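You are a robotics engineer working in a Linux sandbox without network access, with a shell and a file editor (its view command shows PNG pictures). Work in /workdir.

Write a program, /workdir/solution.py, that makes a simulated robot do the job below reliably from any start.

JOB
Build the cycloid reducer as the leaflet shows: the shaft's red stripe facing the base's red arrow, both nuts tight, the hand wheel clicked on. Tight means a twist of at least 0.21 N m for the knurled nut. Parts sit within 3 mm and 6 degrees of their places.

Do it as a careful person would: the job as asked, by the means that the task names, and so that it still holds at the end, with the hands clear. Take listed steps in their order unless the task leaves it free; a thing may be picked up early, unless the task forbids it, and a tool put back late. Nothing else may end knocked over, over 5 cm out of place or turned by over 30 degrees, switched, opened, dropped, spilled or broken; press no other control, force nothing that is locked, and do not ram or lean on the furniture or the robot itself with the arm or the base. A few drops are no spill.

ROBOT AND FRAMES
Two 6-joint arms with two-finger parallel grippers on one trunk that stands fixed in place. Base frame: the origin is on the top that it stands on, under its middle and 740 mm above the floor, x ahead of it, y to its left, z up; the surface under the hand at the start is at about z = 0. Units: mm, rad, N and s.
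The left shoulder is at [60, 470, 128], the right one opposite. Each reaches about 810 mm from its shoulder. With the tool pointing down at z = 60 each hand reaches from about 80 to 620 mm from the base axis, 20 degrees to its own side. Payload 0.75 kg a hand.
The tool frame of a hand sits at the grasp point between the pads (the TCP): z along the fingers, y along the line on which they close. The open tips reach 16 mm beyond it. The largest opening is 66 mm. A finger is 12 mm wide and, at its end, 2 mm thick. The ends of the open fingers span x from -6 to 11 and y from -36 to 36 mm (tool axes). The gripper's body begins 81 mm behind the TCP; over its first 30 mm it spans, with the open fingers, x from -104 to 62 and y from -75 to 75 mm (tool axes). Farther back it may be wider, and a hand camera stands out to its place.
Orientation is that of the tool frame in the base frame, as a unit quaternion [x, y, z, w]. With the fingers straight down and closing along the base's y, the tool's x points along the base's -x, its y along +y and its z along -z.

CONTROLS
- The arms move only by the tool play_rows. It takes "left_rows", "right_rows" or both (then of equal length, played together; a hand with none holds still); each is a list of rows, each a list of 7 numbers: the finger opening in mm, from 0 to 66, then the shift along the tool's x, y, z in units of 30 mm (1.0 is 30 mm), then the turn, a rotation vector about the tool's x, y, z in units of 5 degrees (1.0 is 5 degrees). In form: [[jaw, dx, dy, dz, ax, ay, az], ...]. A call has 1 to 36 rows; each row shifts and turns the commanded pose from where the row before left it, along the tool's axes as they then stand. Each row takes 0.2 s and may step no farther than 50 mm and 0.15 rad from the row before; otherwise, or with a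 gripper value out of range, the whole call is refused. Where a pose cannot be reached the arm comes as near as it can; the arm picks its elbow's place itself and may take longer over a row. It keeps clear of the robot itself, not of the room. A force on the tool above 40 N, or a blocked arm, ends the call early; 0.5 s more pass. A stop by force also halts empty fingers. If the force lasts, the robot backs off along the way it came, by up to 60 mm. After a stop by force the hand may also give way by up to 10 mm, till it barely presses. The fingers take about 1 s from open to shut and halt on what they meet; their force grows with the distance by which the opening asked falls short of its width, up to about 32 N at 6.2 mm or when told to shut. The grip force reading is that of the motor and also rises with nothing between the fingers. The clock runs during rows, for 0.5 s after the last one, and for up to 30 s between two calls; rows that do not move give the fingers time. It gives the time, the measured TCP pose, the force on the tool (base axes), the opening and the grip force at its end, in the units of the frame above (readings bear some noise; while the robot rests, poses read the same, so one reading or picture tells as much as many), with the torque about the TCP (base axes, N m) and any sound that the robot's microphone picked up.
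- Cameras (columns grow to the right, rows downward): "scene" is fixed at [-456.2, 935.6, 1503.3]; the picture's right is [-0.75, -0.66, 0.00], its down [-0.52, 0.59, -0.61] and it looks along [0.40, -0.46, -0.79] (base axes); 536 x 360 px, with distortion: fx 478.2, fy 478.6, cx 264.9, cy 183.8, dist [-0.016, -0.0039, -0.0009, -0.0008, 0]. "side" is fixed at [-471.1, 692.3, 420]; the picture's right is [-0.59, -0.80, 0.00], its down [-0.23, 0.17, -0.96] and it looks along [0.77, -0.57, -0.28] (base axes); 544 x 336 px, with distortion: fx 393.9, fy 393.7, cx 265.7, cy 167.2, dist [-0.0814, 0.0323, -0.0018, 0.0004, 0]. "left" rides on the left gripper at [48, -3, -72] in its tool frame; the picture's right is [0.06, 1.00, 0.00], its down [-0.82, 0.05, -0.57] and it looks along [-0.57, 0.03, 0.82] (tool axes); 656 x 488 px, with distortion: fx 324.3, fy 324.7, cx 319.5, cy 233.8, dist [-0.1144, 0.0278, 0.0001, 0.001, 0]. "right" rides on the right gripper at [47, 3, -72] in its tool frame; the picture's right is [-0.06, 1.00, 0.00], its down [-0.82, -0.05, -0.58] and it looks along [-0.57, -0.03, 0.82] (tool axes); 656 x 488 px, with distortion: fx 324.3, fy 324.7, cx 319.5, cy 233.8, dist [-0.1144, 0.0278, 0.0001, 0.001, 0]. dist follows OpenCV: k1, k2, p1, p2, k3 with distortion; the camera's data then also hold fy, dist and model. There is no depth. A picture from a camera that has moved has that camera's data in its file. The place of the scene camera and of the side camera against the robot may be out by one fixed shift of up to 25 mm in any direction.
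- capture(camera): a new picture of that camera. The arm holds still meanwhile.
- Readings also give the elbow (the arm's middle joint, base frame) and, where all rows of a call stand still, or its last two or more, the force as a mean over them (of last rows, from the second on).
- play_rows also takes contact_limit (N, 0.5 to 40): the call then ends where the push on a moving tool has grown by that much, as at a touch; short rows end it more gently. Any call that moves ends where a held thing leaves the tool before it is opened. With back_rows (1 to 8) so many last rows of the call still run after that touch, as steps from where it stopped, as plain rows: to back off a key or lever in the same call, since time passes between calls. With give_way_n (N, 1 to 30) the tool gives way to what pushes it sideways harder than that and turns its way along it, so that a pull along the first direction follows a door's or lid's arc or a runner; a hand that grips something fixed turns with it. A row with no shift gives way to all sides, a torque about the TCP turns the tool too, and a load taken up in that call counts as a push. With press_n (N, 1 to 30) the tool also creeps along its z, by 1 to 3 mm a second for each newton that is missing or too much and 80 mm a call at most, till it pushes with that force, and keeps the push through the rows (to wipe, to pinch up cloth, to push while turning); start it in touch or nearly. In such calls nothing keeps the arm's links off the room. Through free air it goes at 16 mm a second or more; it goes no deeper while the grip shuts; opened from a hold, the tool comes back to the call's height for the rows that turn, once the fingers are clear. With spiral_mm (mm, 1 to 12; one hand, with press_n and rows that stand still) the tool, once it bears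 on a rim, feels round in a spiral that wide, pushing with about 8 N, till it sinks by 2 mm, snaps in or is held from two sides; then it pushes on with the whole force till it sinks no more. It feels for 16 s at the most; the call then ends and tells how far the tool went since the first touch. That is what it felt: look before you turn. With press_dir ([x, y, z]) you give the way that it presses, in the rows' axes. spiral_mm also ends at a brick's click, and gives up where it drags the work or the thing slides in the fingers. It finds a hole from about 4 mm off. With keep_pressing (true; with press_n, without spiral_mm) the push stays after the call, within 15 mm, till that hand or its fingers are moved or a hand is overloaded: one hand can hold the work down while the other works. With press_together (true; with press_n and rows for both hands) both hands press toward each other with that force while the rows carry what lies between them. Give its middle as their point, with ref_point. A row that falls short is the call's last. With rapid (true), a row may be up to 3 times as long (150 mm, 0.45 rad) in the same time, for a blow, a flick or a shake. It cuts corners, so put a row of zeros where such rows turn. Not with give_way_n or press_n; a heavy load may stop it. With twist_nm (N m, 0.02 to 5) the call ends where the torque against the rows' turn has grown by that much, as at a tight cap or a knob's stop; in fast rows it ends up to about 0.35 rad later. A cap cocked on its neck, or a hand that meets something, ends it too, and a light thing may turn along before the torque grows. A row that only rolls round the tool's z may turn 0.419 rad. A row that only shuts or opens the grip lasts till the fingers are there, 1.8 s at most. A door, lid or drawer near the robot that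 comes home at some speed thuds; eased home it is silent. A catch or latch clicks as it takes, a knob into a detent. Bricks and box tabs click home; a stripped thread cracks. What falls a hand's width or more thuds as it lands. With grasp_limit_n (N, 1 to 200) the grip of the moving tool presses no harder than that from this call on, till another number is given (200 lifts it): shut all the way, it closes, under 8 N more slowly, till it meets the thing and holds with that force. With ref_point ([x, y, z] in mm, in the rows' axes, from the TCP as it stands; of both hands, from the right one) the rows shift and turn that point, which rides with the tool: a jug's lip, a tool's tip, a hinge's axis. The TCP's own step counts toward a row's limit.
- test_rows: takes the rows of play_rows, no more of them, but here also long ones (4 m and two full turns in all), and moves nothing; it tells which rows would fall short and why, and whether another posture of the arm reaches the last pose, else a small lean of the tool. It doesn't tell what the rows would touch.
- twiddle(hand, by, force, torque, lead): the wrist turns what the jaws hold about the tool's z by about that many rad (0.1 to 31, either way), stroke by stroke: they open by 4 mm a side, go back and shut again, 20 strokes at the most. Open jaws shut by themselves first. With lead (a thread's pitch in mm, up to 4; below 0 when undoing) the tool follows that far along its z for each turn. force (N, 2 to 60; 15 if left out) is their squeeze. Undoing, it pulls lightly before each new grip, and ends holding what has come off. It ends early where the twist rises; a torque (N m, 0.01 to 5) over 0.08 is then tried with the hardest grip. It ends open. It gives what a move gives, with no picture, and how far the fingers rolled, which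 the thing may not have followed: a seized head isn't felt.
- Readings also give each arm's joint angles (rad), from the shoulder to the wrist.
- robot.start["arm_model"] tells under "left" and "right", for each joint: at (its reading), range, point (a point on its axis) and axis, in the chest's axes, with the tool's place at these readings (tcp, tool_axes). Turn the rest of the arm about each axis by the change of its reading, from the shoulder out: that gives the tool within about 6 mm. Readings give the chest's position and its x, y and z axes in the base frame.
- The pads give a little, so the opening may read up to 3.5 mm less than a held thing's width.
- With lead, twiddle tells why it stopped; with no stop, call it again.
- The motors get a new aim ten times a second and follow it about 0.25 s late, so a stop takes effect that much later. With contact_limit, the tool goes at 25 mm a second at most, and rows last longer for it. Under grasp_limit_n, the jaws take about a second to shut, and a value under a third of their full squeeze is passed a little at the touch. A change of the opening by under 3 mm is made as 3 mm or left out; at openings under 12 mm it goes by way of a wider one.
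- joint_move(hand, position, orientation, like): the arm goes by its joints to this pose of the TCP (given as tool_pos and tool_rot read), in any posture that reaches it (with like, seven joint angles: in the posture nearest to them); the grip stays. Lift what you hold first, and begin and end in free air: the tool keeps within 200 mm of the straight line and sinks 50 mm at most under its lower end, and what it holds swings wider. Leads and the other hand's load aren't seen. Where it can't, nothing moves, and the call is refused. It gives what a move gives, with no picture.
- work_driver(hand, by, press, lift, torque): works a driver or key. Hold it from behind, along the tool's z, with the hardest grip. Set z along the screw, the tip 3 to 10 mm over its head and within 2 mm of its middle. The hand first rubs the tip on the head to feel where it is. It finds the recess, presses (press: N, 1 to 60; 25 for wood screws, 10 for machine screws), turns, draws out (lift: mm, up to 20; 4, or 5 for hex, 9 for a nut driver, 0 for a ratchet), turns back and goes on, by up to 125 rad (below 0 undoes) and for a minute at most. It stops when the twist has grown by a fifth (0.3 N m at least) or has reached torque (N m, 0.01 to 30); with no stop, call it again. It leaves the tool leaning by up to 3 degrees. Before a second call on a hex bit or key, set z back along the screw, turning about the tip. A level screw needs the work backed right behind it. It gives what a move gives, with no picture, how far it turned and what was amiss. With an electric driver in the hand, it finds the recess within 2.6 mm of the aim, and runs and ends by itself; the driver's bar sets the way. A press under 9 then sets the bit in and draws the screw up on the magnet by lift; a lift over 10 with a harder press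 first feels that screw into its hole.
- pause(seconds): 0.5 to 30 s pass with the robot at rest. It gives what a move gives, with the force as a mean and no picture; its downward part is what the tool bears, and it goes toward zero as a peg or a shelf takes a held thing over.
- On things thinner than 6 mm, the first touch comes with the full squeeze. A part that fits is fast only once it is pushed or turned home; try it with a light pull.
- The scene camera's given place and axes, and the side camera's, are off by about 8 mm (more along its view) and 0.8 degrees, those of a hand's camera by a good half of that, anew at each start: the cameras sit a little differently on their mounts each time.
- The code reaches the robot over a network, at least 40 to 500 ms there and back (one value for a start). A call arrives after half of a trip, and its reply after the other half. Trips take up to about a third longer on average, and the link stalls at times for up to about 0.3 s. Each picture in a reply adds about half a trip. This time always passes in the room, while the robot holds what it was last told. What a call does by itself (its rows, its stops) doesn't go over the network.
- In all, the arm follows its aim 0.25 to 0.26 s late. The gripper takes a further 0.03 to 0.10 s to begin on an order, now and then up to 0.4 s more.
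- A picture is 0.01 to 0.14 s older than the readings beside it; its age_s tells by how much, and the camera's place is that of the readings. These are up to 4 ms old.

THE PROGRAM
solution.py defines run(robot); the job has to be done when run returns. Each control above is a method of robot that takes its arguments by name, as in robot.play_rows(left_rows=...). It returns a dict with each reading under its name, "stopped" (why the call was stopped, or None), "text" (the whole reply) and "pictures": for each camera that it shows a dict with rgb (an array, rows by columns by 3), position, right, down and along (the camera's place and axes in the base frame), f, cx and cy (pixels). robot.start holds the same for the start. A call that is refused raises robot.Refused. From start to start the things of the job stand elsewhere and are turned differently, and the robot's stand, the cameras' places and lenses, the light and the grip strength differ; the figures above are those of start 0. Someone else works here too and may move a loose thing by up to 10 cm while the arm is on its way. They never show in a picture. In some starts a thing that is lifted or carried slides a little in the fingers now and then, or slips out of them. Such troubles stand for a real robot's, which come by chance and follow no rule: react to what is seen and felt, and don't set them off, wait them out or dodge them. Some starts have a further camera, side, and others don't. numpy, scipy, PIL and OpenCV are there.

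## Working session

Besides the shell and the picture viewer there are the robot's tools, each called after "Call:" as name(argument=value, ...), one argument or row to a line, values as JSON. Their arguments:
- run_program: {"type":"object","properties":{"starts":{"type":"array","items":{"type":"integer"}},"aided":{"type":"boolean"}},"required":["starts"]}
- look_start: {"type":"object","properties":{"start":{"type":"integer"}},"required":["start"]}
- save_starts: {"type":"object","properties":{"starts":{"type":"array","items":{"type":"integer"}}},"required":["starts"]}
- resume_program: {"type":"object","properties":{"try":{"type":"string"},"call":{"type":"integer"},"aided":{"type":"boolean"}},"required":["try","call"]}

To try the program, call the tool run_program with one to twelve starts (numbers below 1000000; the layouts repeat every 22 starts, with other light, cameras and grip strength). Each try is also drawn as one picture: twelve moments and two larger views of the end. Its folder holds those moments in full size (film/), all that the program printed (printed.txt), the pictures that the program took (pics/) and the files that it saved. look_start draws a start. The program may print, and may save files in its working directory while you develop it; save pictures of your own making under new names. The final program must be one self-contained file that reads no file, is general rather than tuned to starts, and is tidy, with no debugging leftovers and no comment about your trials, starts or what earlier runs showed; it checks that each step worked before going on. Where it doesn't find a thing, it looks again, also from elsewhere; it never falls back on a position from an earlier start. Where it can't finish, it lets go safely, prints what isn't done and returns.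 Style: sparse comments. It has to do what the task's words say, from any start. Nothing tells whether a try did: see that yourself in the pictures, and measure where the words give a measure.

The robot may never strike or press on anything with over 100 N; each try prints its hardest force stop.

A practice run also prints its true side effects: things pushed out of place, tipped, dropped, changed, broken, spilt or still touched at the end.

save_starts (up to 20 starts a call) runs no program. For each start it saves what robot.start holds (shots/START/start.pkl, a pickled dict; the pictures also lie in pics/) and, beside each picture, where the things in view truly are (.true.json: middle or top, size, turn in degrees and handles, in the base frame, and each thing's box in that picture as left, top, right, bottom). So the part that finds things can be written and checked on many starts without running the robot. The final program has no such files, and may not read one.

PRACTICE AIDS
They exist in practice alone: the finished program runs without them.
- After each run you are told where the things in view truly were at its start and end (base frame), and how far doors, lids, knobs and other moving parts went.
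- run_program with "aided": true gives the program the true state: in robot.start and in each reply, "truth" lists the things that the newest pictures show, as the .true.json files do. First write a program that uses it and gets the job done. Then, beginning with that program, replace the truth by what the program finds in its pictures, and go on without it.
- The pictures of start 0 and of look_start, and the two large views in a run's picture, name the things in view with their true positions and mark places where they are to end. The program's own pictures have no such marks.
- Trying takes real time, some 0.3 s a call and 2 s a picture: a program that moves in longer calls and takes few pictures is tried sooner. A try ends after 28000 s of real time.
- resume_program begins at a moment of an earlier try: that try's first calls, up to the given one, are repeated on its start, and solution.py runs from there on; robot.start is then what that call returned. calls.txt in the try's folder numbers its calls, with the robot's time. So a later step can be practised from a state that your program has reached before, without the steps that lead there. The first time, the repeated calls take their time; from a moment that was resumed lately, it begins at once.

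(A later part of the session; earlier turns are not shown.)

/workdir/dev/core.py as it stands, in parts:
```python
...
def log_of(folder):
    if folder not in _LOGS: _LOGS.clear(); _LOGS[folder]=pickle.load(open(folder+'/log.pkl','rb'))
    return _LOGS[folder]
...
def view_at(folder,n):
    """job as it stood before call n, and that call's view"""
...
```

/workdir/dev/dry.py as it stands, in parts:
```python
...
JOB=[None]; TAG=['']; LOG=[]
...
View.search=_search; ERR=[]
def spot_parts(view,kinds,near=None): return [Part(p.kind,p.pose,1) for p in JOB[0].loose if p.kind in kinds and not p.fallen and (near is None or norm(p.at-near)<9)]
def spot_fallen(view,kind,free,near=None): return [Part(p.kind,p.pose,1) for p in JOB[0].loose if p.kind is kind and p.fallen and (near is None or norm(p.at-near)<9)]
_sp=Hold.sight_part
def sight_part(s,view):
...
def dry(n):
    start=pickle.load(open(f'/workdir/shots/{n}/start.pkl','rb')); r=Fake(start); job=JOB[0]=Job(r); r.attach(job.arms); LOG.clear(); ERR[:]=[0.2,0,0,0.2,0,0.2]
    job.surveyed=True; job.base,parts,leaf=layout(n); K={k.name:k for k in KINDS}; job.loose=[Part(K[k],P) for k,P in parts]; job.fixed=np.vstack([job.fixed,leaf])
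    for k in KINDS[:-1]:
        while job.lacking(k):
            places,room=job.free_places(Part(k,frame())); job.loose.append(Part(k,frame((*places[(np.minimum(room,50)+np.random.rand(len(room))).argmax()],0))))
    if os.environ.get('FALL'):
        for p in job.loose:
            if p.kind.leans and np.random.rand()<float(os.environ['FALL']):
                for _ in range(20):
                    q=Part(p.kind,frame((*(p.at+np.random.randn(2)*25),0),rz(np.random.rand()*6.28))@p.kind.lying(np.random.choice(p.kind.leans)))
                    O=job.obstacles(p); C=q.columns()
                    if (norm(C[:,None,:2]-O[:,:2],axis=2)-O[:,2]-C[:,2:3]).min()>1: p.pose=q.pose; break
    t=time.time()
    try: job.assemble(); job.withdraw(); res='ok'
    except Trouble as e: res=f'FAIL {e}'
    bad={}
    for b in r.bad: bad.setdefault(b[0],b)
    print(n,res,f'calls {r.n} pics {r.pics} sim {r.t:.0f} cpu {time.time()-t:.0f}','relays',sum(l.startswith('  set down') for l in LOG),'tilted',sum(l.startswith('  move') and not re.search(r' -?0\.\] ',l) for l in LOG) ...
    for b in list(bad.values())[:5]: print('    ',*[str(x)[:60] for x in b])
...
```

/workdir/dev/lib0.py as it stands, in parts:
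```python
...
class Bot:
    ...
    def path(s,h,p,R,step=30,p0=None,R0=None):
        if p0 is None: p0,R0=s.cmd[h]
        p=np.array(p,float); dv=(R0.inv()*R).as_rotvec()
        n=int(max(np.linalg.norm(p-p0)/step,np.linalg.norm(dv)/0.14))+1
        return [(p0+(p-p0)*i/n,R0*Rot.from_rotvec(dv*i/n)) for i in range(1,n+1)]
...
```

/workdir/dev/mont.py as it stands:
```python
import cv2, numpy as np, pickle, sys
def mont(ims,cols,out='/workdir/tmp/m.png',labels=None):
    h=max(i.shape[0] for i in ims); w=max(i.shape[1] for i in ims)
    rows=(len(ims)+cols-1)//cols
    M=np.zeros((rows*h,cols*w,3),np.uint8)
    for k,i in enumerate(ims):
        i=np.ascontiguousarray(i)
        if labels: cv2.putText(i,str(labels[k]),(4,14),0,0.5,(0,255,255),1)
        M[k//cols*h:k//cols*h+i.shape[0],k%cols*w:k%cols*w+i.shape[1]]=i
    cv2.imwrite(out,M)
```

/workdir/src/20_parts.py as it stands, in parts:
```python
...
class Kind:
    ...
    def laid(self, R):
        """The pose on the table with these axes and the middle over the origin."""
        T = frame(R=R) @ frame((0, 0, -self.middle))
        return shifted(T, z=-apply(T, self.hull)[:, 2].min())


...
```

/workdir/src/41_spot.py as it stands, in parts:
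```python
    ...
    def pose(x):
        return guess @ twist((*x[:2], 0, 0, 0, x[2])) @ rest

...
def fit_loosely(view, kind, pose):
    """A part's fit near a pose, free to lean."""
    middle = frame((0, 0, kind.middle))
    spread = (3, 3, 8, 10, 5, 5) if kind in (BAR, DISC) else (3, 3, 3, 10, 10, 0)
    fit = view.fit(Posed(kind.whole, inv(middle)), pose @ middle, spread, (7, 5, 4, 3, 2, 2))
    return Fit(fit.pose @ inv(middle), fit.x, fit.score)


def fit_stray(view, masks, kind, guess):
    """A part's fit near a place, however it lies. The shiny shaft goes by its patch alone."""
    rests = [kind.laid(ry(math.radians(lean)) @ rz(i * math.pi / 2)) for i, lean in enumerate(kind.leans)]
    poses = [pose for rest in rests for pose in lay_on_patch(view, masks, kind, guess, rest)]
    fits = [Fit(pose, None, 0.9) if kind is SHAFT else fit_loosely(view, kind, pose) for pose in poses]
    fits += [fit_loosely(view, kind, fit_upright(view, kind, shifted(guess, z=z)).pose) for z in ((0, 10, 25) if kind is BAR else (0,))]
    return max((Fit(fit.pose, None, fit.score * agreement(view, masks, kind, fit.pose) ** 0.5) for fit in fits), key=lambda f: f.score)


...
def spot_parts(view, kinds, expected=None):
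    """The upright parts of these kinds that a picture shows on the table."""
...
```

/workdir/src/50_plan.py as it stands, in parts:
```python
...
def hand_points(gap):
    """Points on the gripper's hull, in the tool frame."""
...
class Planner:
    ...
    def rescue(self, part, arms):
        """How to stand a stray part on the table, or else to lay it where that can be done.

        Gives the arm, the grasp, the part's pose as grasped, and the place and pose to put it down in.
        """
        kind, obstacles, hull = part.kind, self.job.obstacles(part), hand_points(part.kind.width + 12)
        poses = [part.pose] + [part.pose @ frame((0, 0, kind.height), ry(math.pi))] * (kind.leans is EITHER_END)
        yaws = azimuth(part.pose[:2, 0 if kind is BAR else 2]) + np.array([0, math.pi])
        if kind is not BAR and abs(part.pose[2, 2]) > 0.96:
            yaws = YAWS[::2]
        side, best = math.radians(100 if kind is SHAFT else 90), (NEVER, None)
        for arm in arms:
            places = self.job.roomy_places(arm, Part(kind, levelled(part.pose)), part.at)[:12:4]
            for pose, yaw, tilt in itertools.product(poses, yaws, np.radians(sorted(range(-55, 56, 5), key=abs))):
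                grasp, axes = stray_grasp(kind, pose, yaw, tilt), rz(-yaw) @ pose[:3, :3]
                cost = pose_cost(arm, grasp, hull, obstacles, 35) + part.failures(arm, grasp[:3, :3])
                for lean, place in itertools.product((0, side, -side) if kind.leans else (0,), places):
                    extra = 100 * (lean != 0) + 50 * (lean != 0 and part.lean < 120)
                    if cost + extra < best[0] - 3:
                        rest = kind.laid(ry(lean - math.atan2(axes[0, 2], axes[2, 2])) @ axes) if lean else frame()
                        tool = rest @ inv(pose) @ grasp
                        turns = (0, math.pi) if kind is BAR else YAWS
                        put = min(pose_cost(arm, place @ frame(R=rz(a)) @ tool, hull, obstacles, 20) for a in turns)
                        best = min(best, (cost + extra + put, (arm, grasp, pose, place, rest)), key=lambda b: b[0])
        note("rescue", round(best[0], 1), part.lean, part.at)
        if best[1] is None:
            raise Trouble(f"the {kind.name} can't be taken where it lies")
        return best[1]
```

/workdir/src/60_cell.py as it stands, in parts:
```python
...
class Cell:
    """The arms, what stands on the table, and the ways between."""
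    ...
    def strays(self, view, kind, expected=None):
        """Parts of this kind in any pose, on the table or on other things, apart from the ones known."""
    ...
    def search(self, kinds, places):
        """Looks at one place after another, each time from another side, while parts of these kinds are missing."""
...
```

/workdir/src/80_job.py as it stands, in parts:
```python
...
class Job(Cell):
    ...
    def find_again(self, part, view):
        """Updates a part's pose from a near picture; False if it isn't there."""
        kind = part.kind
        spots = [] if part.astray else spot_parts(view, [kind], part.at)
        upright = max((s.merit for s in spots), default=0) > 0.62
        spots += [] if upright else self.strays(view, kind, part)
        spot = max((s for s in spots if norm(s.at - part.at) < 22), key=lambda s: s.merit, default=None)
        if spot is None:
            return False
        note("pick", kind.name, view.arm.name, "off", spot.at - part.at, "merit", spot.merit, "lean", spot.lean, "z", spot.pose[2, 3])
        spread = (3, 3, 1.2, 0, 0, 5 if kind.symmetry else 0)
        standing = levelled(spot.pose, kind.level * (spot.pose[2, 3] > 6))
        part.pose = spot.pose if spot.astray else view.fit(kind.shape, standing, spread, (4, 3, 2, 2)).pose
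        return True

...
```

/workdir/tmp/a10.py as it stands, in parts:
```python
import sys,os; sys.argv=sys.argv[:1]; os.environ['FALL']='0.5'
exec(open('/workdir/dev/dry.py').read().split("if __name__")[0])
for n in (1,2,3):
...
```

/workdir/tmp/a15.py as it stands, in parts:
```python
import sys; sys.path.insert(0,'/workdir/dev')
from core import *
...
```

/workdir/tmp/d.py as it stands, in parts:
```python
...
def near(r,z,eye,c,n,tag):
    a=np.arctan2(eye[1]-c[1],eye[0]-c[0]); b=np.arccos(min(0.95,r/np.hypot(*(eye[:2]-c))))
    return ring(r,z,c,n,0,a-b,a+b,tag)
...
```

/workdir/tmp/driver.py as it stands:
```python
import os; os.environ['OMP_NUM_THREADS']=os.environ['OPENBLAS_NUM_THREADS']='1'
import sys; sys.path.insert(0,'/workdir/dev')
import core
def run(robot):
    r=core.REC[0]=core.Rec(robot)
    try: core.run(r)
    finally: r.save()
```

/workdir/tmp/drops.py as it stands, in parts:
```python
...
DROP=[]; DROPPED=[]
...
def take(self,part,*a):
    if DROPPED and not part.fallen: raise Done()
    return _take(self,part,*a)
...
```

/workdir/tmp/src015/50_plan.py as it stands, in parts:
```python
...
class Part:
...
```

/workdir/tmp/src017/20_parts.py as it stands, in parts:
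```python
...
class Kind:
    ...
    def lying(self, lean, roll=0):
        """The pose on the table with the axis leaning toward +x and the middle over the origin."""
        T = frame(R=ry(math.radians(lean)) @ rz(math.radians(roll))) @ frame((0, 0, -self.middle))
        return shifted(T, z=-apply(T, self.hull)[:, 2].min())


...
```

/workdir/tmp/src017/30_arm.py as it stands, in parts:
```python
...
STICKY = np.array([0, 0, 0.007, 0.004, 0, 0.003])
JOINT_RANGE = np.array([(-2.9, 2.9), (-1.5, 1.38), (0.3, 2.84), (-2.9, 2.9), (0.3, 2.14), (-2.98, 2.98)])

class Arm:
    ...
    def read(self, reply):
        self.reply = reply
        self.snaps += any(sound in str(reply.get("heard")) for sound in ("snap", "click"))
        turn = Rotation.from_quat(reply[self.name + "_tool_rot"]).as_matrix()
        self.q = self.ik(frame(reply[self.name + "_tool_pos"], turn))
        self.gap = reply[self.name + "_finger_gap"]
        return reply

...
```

View /workdir/tmp/v0.png

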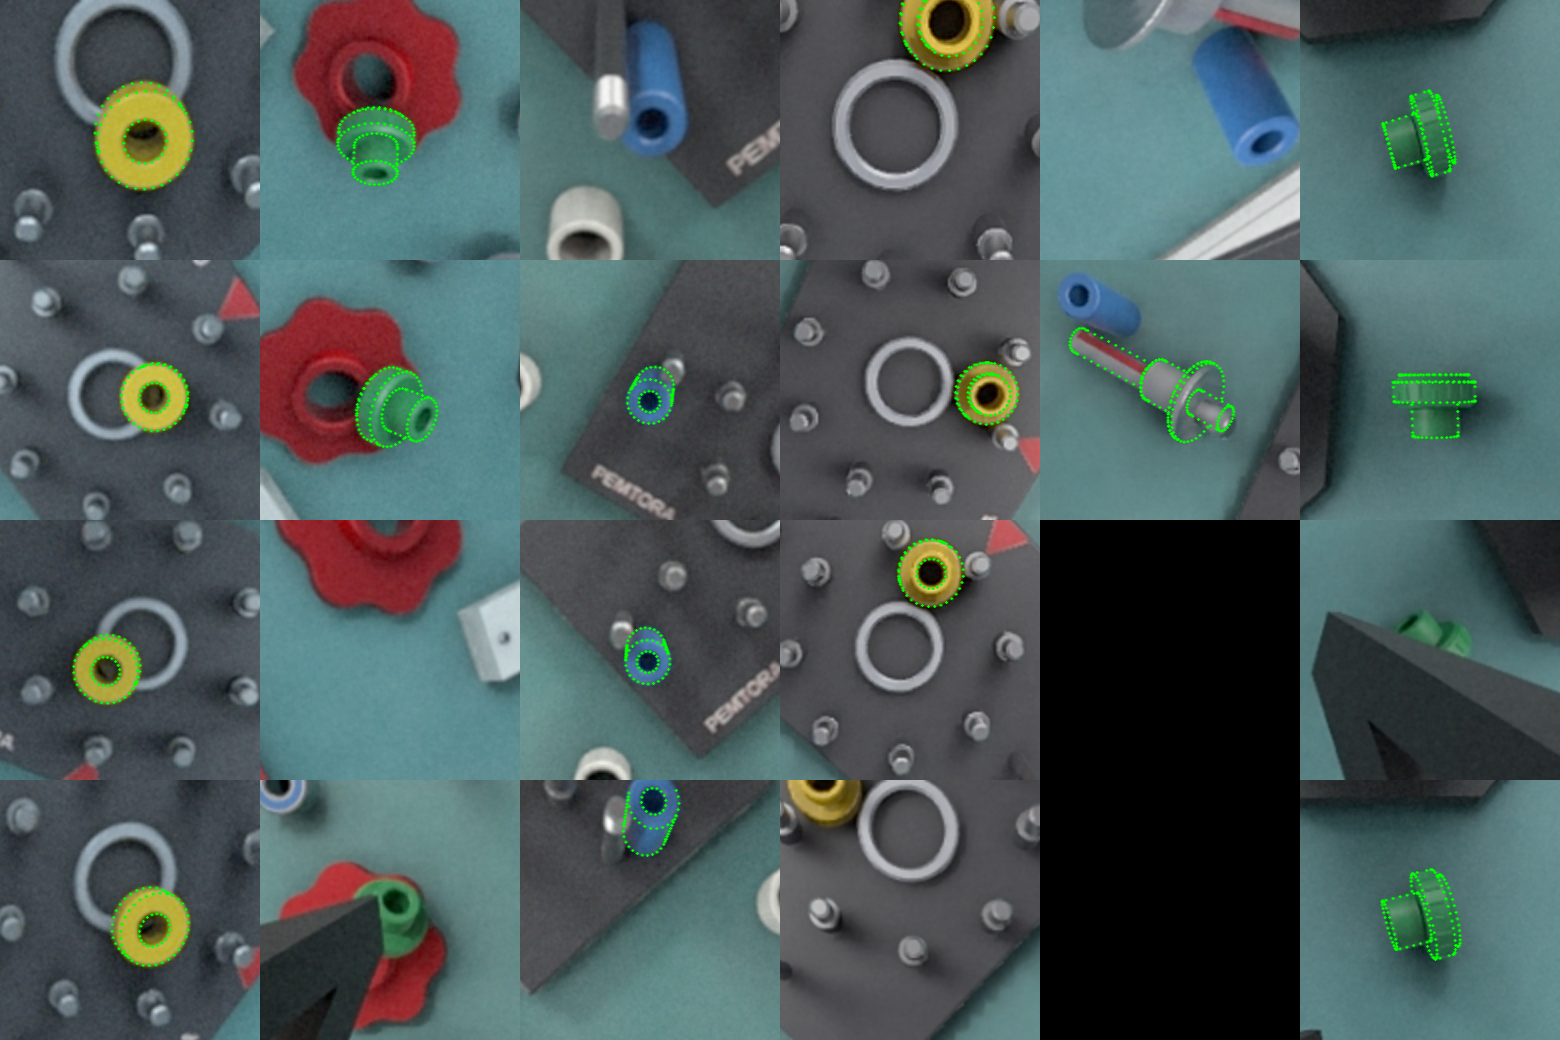

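```bash
cd /workdir; grep -n "trial shaft\|#### .* shaft" runs/017_*/notes.txt; cat > tmp/a16.py <<'E'
import sys; sys.path.insert(0,'/workdir/dev')
from core import *
Cell.refuted=[]
def caps(f): return [i+1 for i,l in enumerate(log_of(f)['log']) if l['name']=='capture']
for f in sorted(glob.glob('runs/017_*')):
    t=open(f+'/notes.txt').read() if os.path.exists(f+'/notes.txt') else ''
    m=re.search(r'\[(\d+)\] #### trial shaft(.*?)\[(\d+)\] #### [RF]',t,re.S)
    if not m: continue
    d=re.search(r'\[(\d+)\] DROP',m[2])
    if not d: continue
    for n in [c for c in caps(f) if int(d[1])<c<int(m[3])][:4]:
        job,v=view_at(f,n); job.loose=[p for p in job.loose if p.kind is not SHAFT]; S=job.strays(v,SHAFT)
        print(f[-3:],n,[(x.at.round().tolist(),round(x.pose[2,3]),round(x.lean),round(float(x.merit),2),'edge',round(float(fit_loosely(v,SHAFT,x.pose).score),2)) for x in S],[t['centre'] for t in v.truth if 'cam shaft'==t['name']],flush=True)
E
sed -i 's/^import sys;/import sys,os;/' tmp/a16.py; python tmp/a16.py
```

```text
runs/017_start113/notes.txt:110:[118] #### trial shaft
runs/017_start113/notes.txt:133:[144] #### RECOVERED shaft
runs/017_start114/notes.txt:101:[114] #### trial shaft
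runs/017_start114/notes.txt:127:[144] #### RECOVERED shaft
runs/017_start115/notes.txt:126:[142] #### trial shaft
runs/017_start115/notes.txt:141:[154] #### RECOVERED shaft
runs/017_start117/notes.txt:110:[157] #### trial shaft
runs/017_start117/notes.txt:132:[171] #### FAILED shaft
runs/017_start119/notes.txt:58:[99] #### trial shaft
runs/017_start119/notes.txt:72:[110] #### RECOVERED shaft
runs/017_start120/notes.txt:102:[146] #### trial shaft
runs/017_start120/notes.txt:116:[157] #### RECOVERED shaft
runs/017_start123/notes.txt:50:[66] #### trial shaft
runs/017_start123/notes.txt:65:[78] #### RECOVERED shaft
runs/017_start124/notes.txt:22:[32] #### trial shaft
runs/017_start124/notes.txt:36:[45] #### RECOVERED shaft
113 128 [([154.0, 46.0], 32, 98, 0.73, 'edge', 0.1), ([154.0, 165.0], 18, 98, 0.73, 'edge', 0.54)] [[150.0, 186.0, 14.0]]
113 130 [([155.0, 165.0], 18, 98, 0.82, 'edge', 0.6), ([83.0, 372.0], 25, 103, 0.72, 'edge', 0.11)] [[150.0, 186.0, 14.0]]
113 136 [] [[224.0, 199.0, 56.0]]
114 126 [([440.0, 183.0], 18, 98, 0.82, 'edge', 0.65)] [[434.0, 211.0, 12.0]]
114 129 [([441.0, 185.0], 18, 98, 0.83, 'edge', 0.6)] [[434.0, 211.0, 12.0]]
114 136 [] [[373.0, 303.0, 59.0]]
115 152 [([378.0, 164.0], 0, 1, 0.8, 'edge', 0.82)] [[372.0, 167.0, 44.0]]
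117 168 [] [[408.0, -105.0, 15.0]]
119 108 [([311.0, 306.0], -1, 0, 0.78, 'edge', 0.79)] [[299.0, 312.0, 44.0]]
120 155 [([285.0, 207.0], 1, 0, 0.81, 'edge', 0.84), ([235.0, 22.0], 39, 103, 0.61, 'edge', 0.2), ([224.0, 73.0], 35, 101, 0.55, 'edge', 0.26), ([213.0, 137.0], 32, 98, 0.54, 'edge', 0.24)] [[289.0, 203.0, 44.0]]
123 76 [([51.0, 211.0], -2, 0, 0.68, 'edge', 0.74)] [[56.0, 213.0, 44.0]]
124 43 [([-6.0, 329.0], 25, 103, 0.64, 'edge', 0.54), ([100.0, 79.0], 35, 101, 0.63, 'edge', 0.23)] [[-7.0, 331.0, 44.0]]
```

```bash
cd /workdir; python - <<'E'
import re
def sub(f,a,b):
    s=open(f).read(); assert s.count(a)==1,(f,a,s.count(a)); open(f,'w').write(s.replace(a,b))
sub('src/41_spot.py' if 'def fit_stray' in open('src/41_spot.py').read() else 'src/40_find.py',
'''    """A part's fit near a place, however it lies. The shiny shaft goes by its patch alone."""''',
'''    """A part's fit near a place, however it lies. The shiny shaft's pose goes by its patch; its few edges only vouch for it."""''')
f='src/41_spot.py' if 'def fit_stray' in open('src/41_spot.py').read() else 'src/40_find.py'
sub(f,'''    fits = [Fit(pose, None, 0.9) if kind is SHAFT else fit_loosely(view, kind, pose) for pose in poses]
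''','''    fits = [fit_loosely(view, kind, pose) for pose in poses]
    if kind is SHAFT:
        vouched = min(0.9, 1.8 * max(fit.score for fit in fits))
        fits = [Fit(pose, None, vouched) for pose in poses]
''')
sub('src/30_arm.py','(0.3, 2.84)','(0.45, 2.84)')
sub('src/50_plan.py','''        kind, obstacles, hull = part.kind, self.job.obstacles(part), hand_points(part.kind.width + 12)
''','''        kind, hull, vain = part.kind, hand_points(part.kind.width + 12), sum(arm is None for arm, _ in part.tried) - 1
        obstacles = self.job.obstacles(part) - (0, 0, 2 * vain, vain)  # with each vain try the fingers may come nearer
''')
sub('dev/dry.py','''def spot_parts(view,kinds,near=None): return [Part(p.kind,p.pose,1) for p in JOB[0].loose if p.kind in kinds and not p.fallen and (near is None or norm(p.at-near)<9)]
def spot_fallen(view,kind,free,near=None): return [Part(p.kind,p.pose,1) for p in JOB[0].loose if p.kind is kind and p.fallen and (near is None or norm(p.at-near)<9)]
''','''def spot_parts(view,kinds,near=None): return [Part(p.kind,p.pose,1) for p in JOB[0].loose if p.kind in kinds and not p.astray and (near is None or norm(p.at-near)<9)]
Cell.strays=lambda s,view,kind,near=None: [Part(p.kind,p.pose,1) for p in JOB[0].loose if p.kind is kind and p.astray and (near is None or norm(p.at-near.at)<9)]
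''')
sub('dev/dry.py','''@p.kind.lying(np.random.choice(p.kind.leans)))''','''@p.kind.laid(ry(math.radians(np.random.choice([l for l in p.kind.leans if 89<l<110 or l>170])))))''')
sub('tmp/drops.py','part.fallen','part.astray')
E
grep -n "def fit_stray" -A12 src/4*.py
(python dev/dry.py 0 1 2 3 4 5 6 7 8 9 10 > tmp/d0.txt 2>&1 &  python dev/dry.py 11 12 13 14 15 16 17 18 19 20 21 > tmp/d1.txt 2>&1; wait); cat tmp/d0.txt tmp/d1.txt
```

```text
src/41_spot.py:97:def fit_stray(view, masks, kind, guess):
src/41_spot.py-98-    """A part's fit near a place, however it lies. The shiny shaft's pose goes by its patch; its few edges only vouch for it."""
src/41_spot.py-99-    rests = [kind.laid(ry(math.radians(lean)) @ rz(i * math.pi / 2)) for i, lean in enumerate(kind.leans)]
src/41_spot.py-100-    poses = [pose for rest in rests for pose in lay_on_patch(view, masks, kind, guess, rest)]
src/41_spot.py-101-    fits = [fit_loosely(view, kind, pose) for pose in poses]
src/41_spot.py-102-    if kind is SHAFT:
src/41_spot.py-103-        vouched = min(0.9, 1.8 * max(fit.score for fit in fits))
src/41_spot.py-104-        fits = [Fit(pose, None, vouched) for pose in poses]
src/41_spot.py-105-    fits += [fit_loosely(view, kind, fit_upright(view, kind, shifted(guess, z=z)).pose) for z in ((0, 10, 25) if kind is BAR else (0,))]
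src/41_spot.py-106-    return max((Fit(fit.pose, None, fit.score * agreement(view, masks, kind, fit.pose) ** 0.5) for fit in fits), key=lambda f: f.score)
src/41_spot.py-107-
src/41_spot.py-108-
src/41_spot.py-109-def judge(view, masks, kind, pose):
The wheel is in its place but could not be made fast.
0 ok calls 435 pics 105 sim 857 cpu 43 relays 1 tilted 3 worst 10.606021504404193 []
The wheel is in its place but could not be made fast.
1 ok calls 485 pics 114 sim 934 cpu 29 relays 5 tilted 5 worst 14.467267012458489 []
2 ok calls 422 pics 105 sim 838 cpu 30 relays 1 tilted 2 worst 13.767484172072878 []
The wheel is in its place but could not be made fast.
3 ok calls 436 pics 105 sim 864 cpu 39 relays 1 tilted 6 worst 21.835243705234344 []
The wheel is in its place but could not be made fast.
4 ok calls 463 pics 111 sim 877 cpu 28 relays 3 tilted 4 worst 13.19286787416599 []
The wheel is in its place but could not be made fast.
5 ok calls 434 pics 105 sim 854 cpu 30 relays 1 tilted 5 worst 13.02842213678396 []
6 ok calls 437 pics 109 sim 842 cpu 25 relays 3 tilted 5 worst 18.045285108629276 []
7 ok calls 442 pics 110 sim 851 cpu 24 relays 3 tilted 6 worst 14.019591623262775 []
The wheel is in its place but could not be made fast.
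8 ok calls 433 pics 105 sim 838 cpu 32 relays 1 tilted 2 worst 10.568889449968632 []
The wheel is in its place but could not be made fast.
9 ok calls 448 pics 107 sim 875 cpu 37 relays 2 tilted 5 worst 20.95876493260704 []
The wheel is in its place but could not be made fast.
10 ok calls 448 pics 108 sim 867 cpu 33 relays 2 tilted 7 worst 22.35630150354072 []
11 ok calls 406 pics 103 sim 800 cpu 32 relays 0 tilted 8 worst 21.28129330463735 []
12 ok calls 421 pics 105 sim 852 cpu 37 relays 1 tilted 2 worst 23.13692956495272 []
The wheel is in its place but could not be made fast.
13 ok calls 422 pics 103 sim 811 cpu 31 relays 0 tilted 5 worst 12.439282039568848 []
The wheel is in its place but could not be made fast.
14 ok calls 435 pics 105 sim 847 cpu 35 relays 1 tilted 7 worst 11.53456671650164 []
15 ok calls 416 pics 105 sim 822 cpu 32 relays 1 tilted 4 worst 10.605414447260218 []
16 ok calls 406 pics 103 sim 796 cpu 32 relays 0 tilted 2 worst 10.60529286248956 []
The wheel is in its place but could not be made fast.
17 ok calls 490 pics 115 sim 951 cpu 30 relays 5 tilted 6 worst 13.32838625686615 []
18 ok calls 420 pics 105 sim 875 cpu 29 relays 1 tilted 6 worst 16.719957841646572 []
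19 ok calls 419 pics 105 sim 836 cpu 29 relays 1 tilted 2 worst 12.153869831979764 []
The wheel is in its place but could not be made fast.
20 ok calls 434 pics 105 sim 834 cpu 28 relays 1 tilted 7 worst 20.837703199372825 []
The wheel is in its place but could not be made fast.
21 ok calls 418 pics 103 sim 798 cpu 30 relays 0 tilted 8 worst 14.20487760788538 []
```

```bash
cd /workdir; cp tmp/driver.py solution.py; rm -rf tmp/src018; cp -r src tmp/src018
```

```text
(no output)
```

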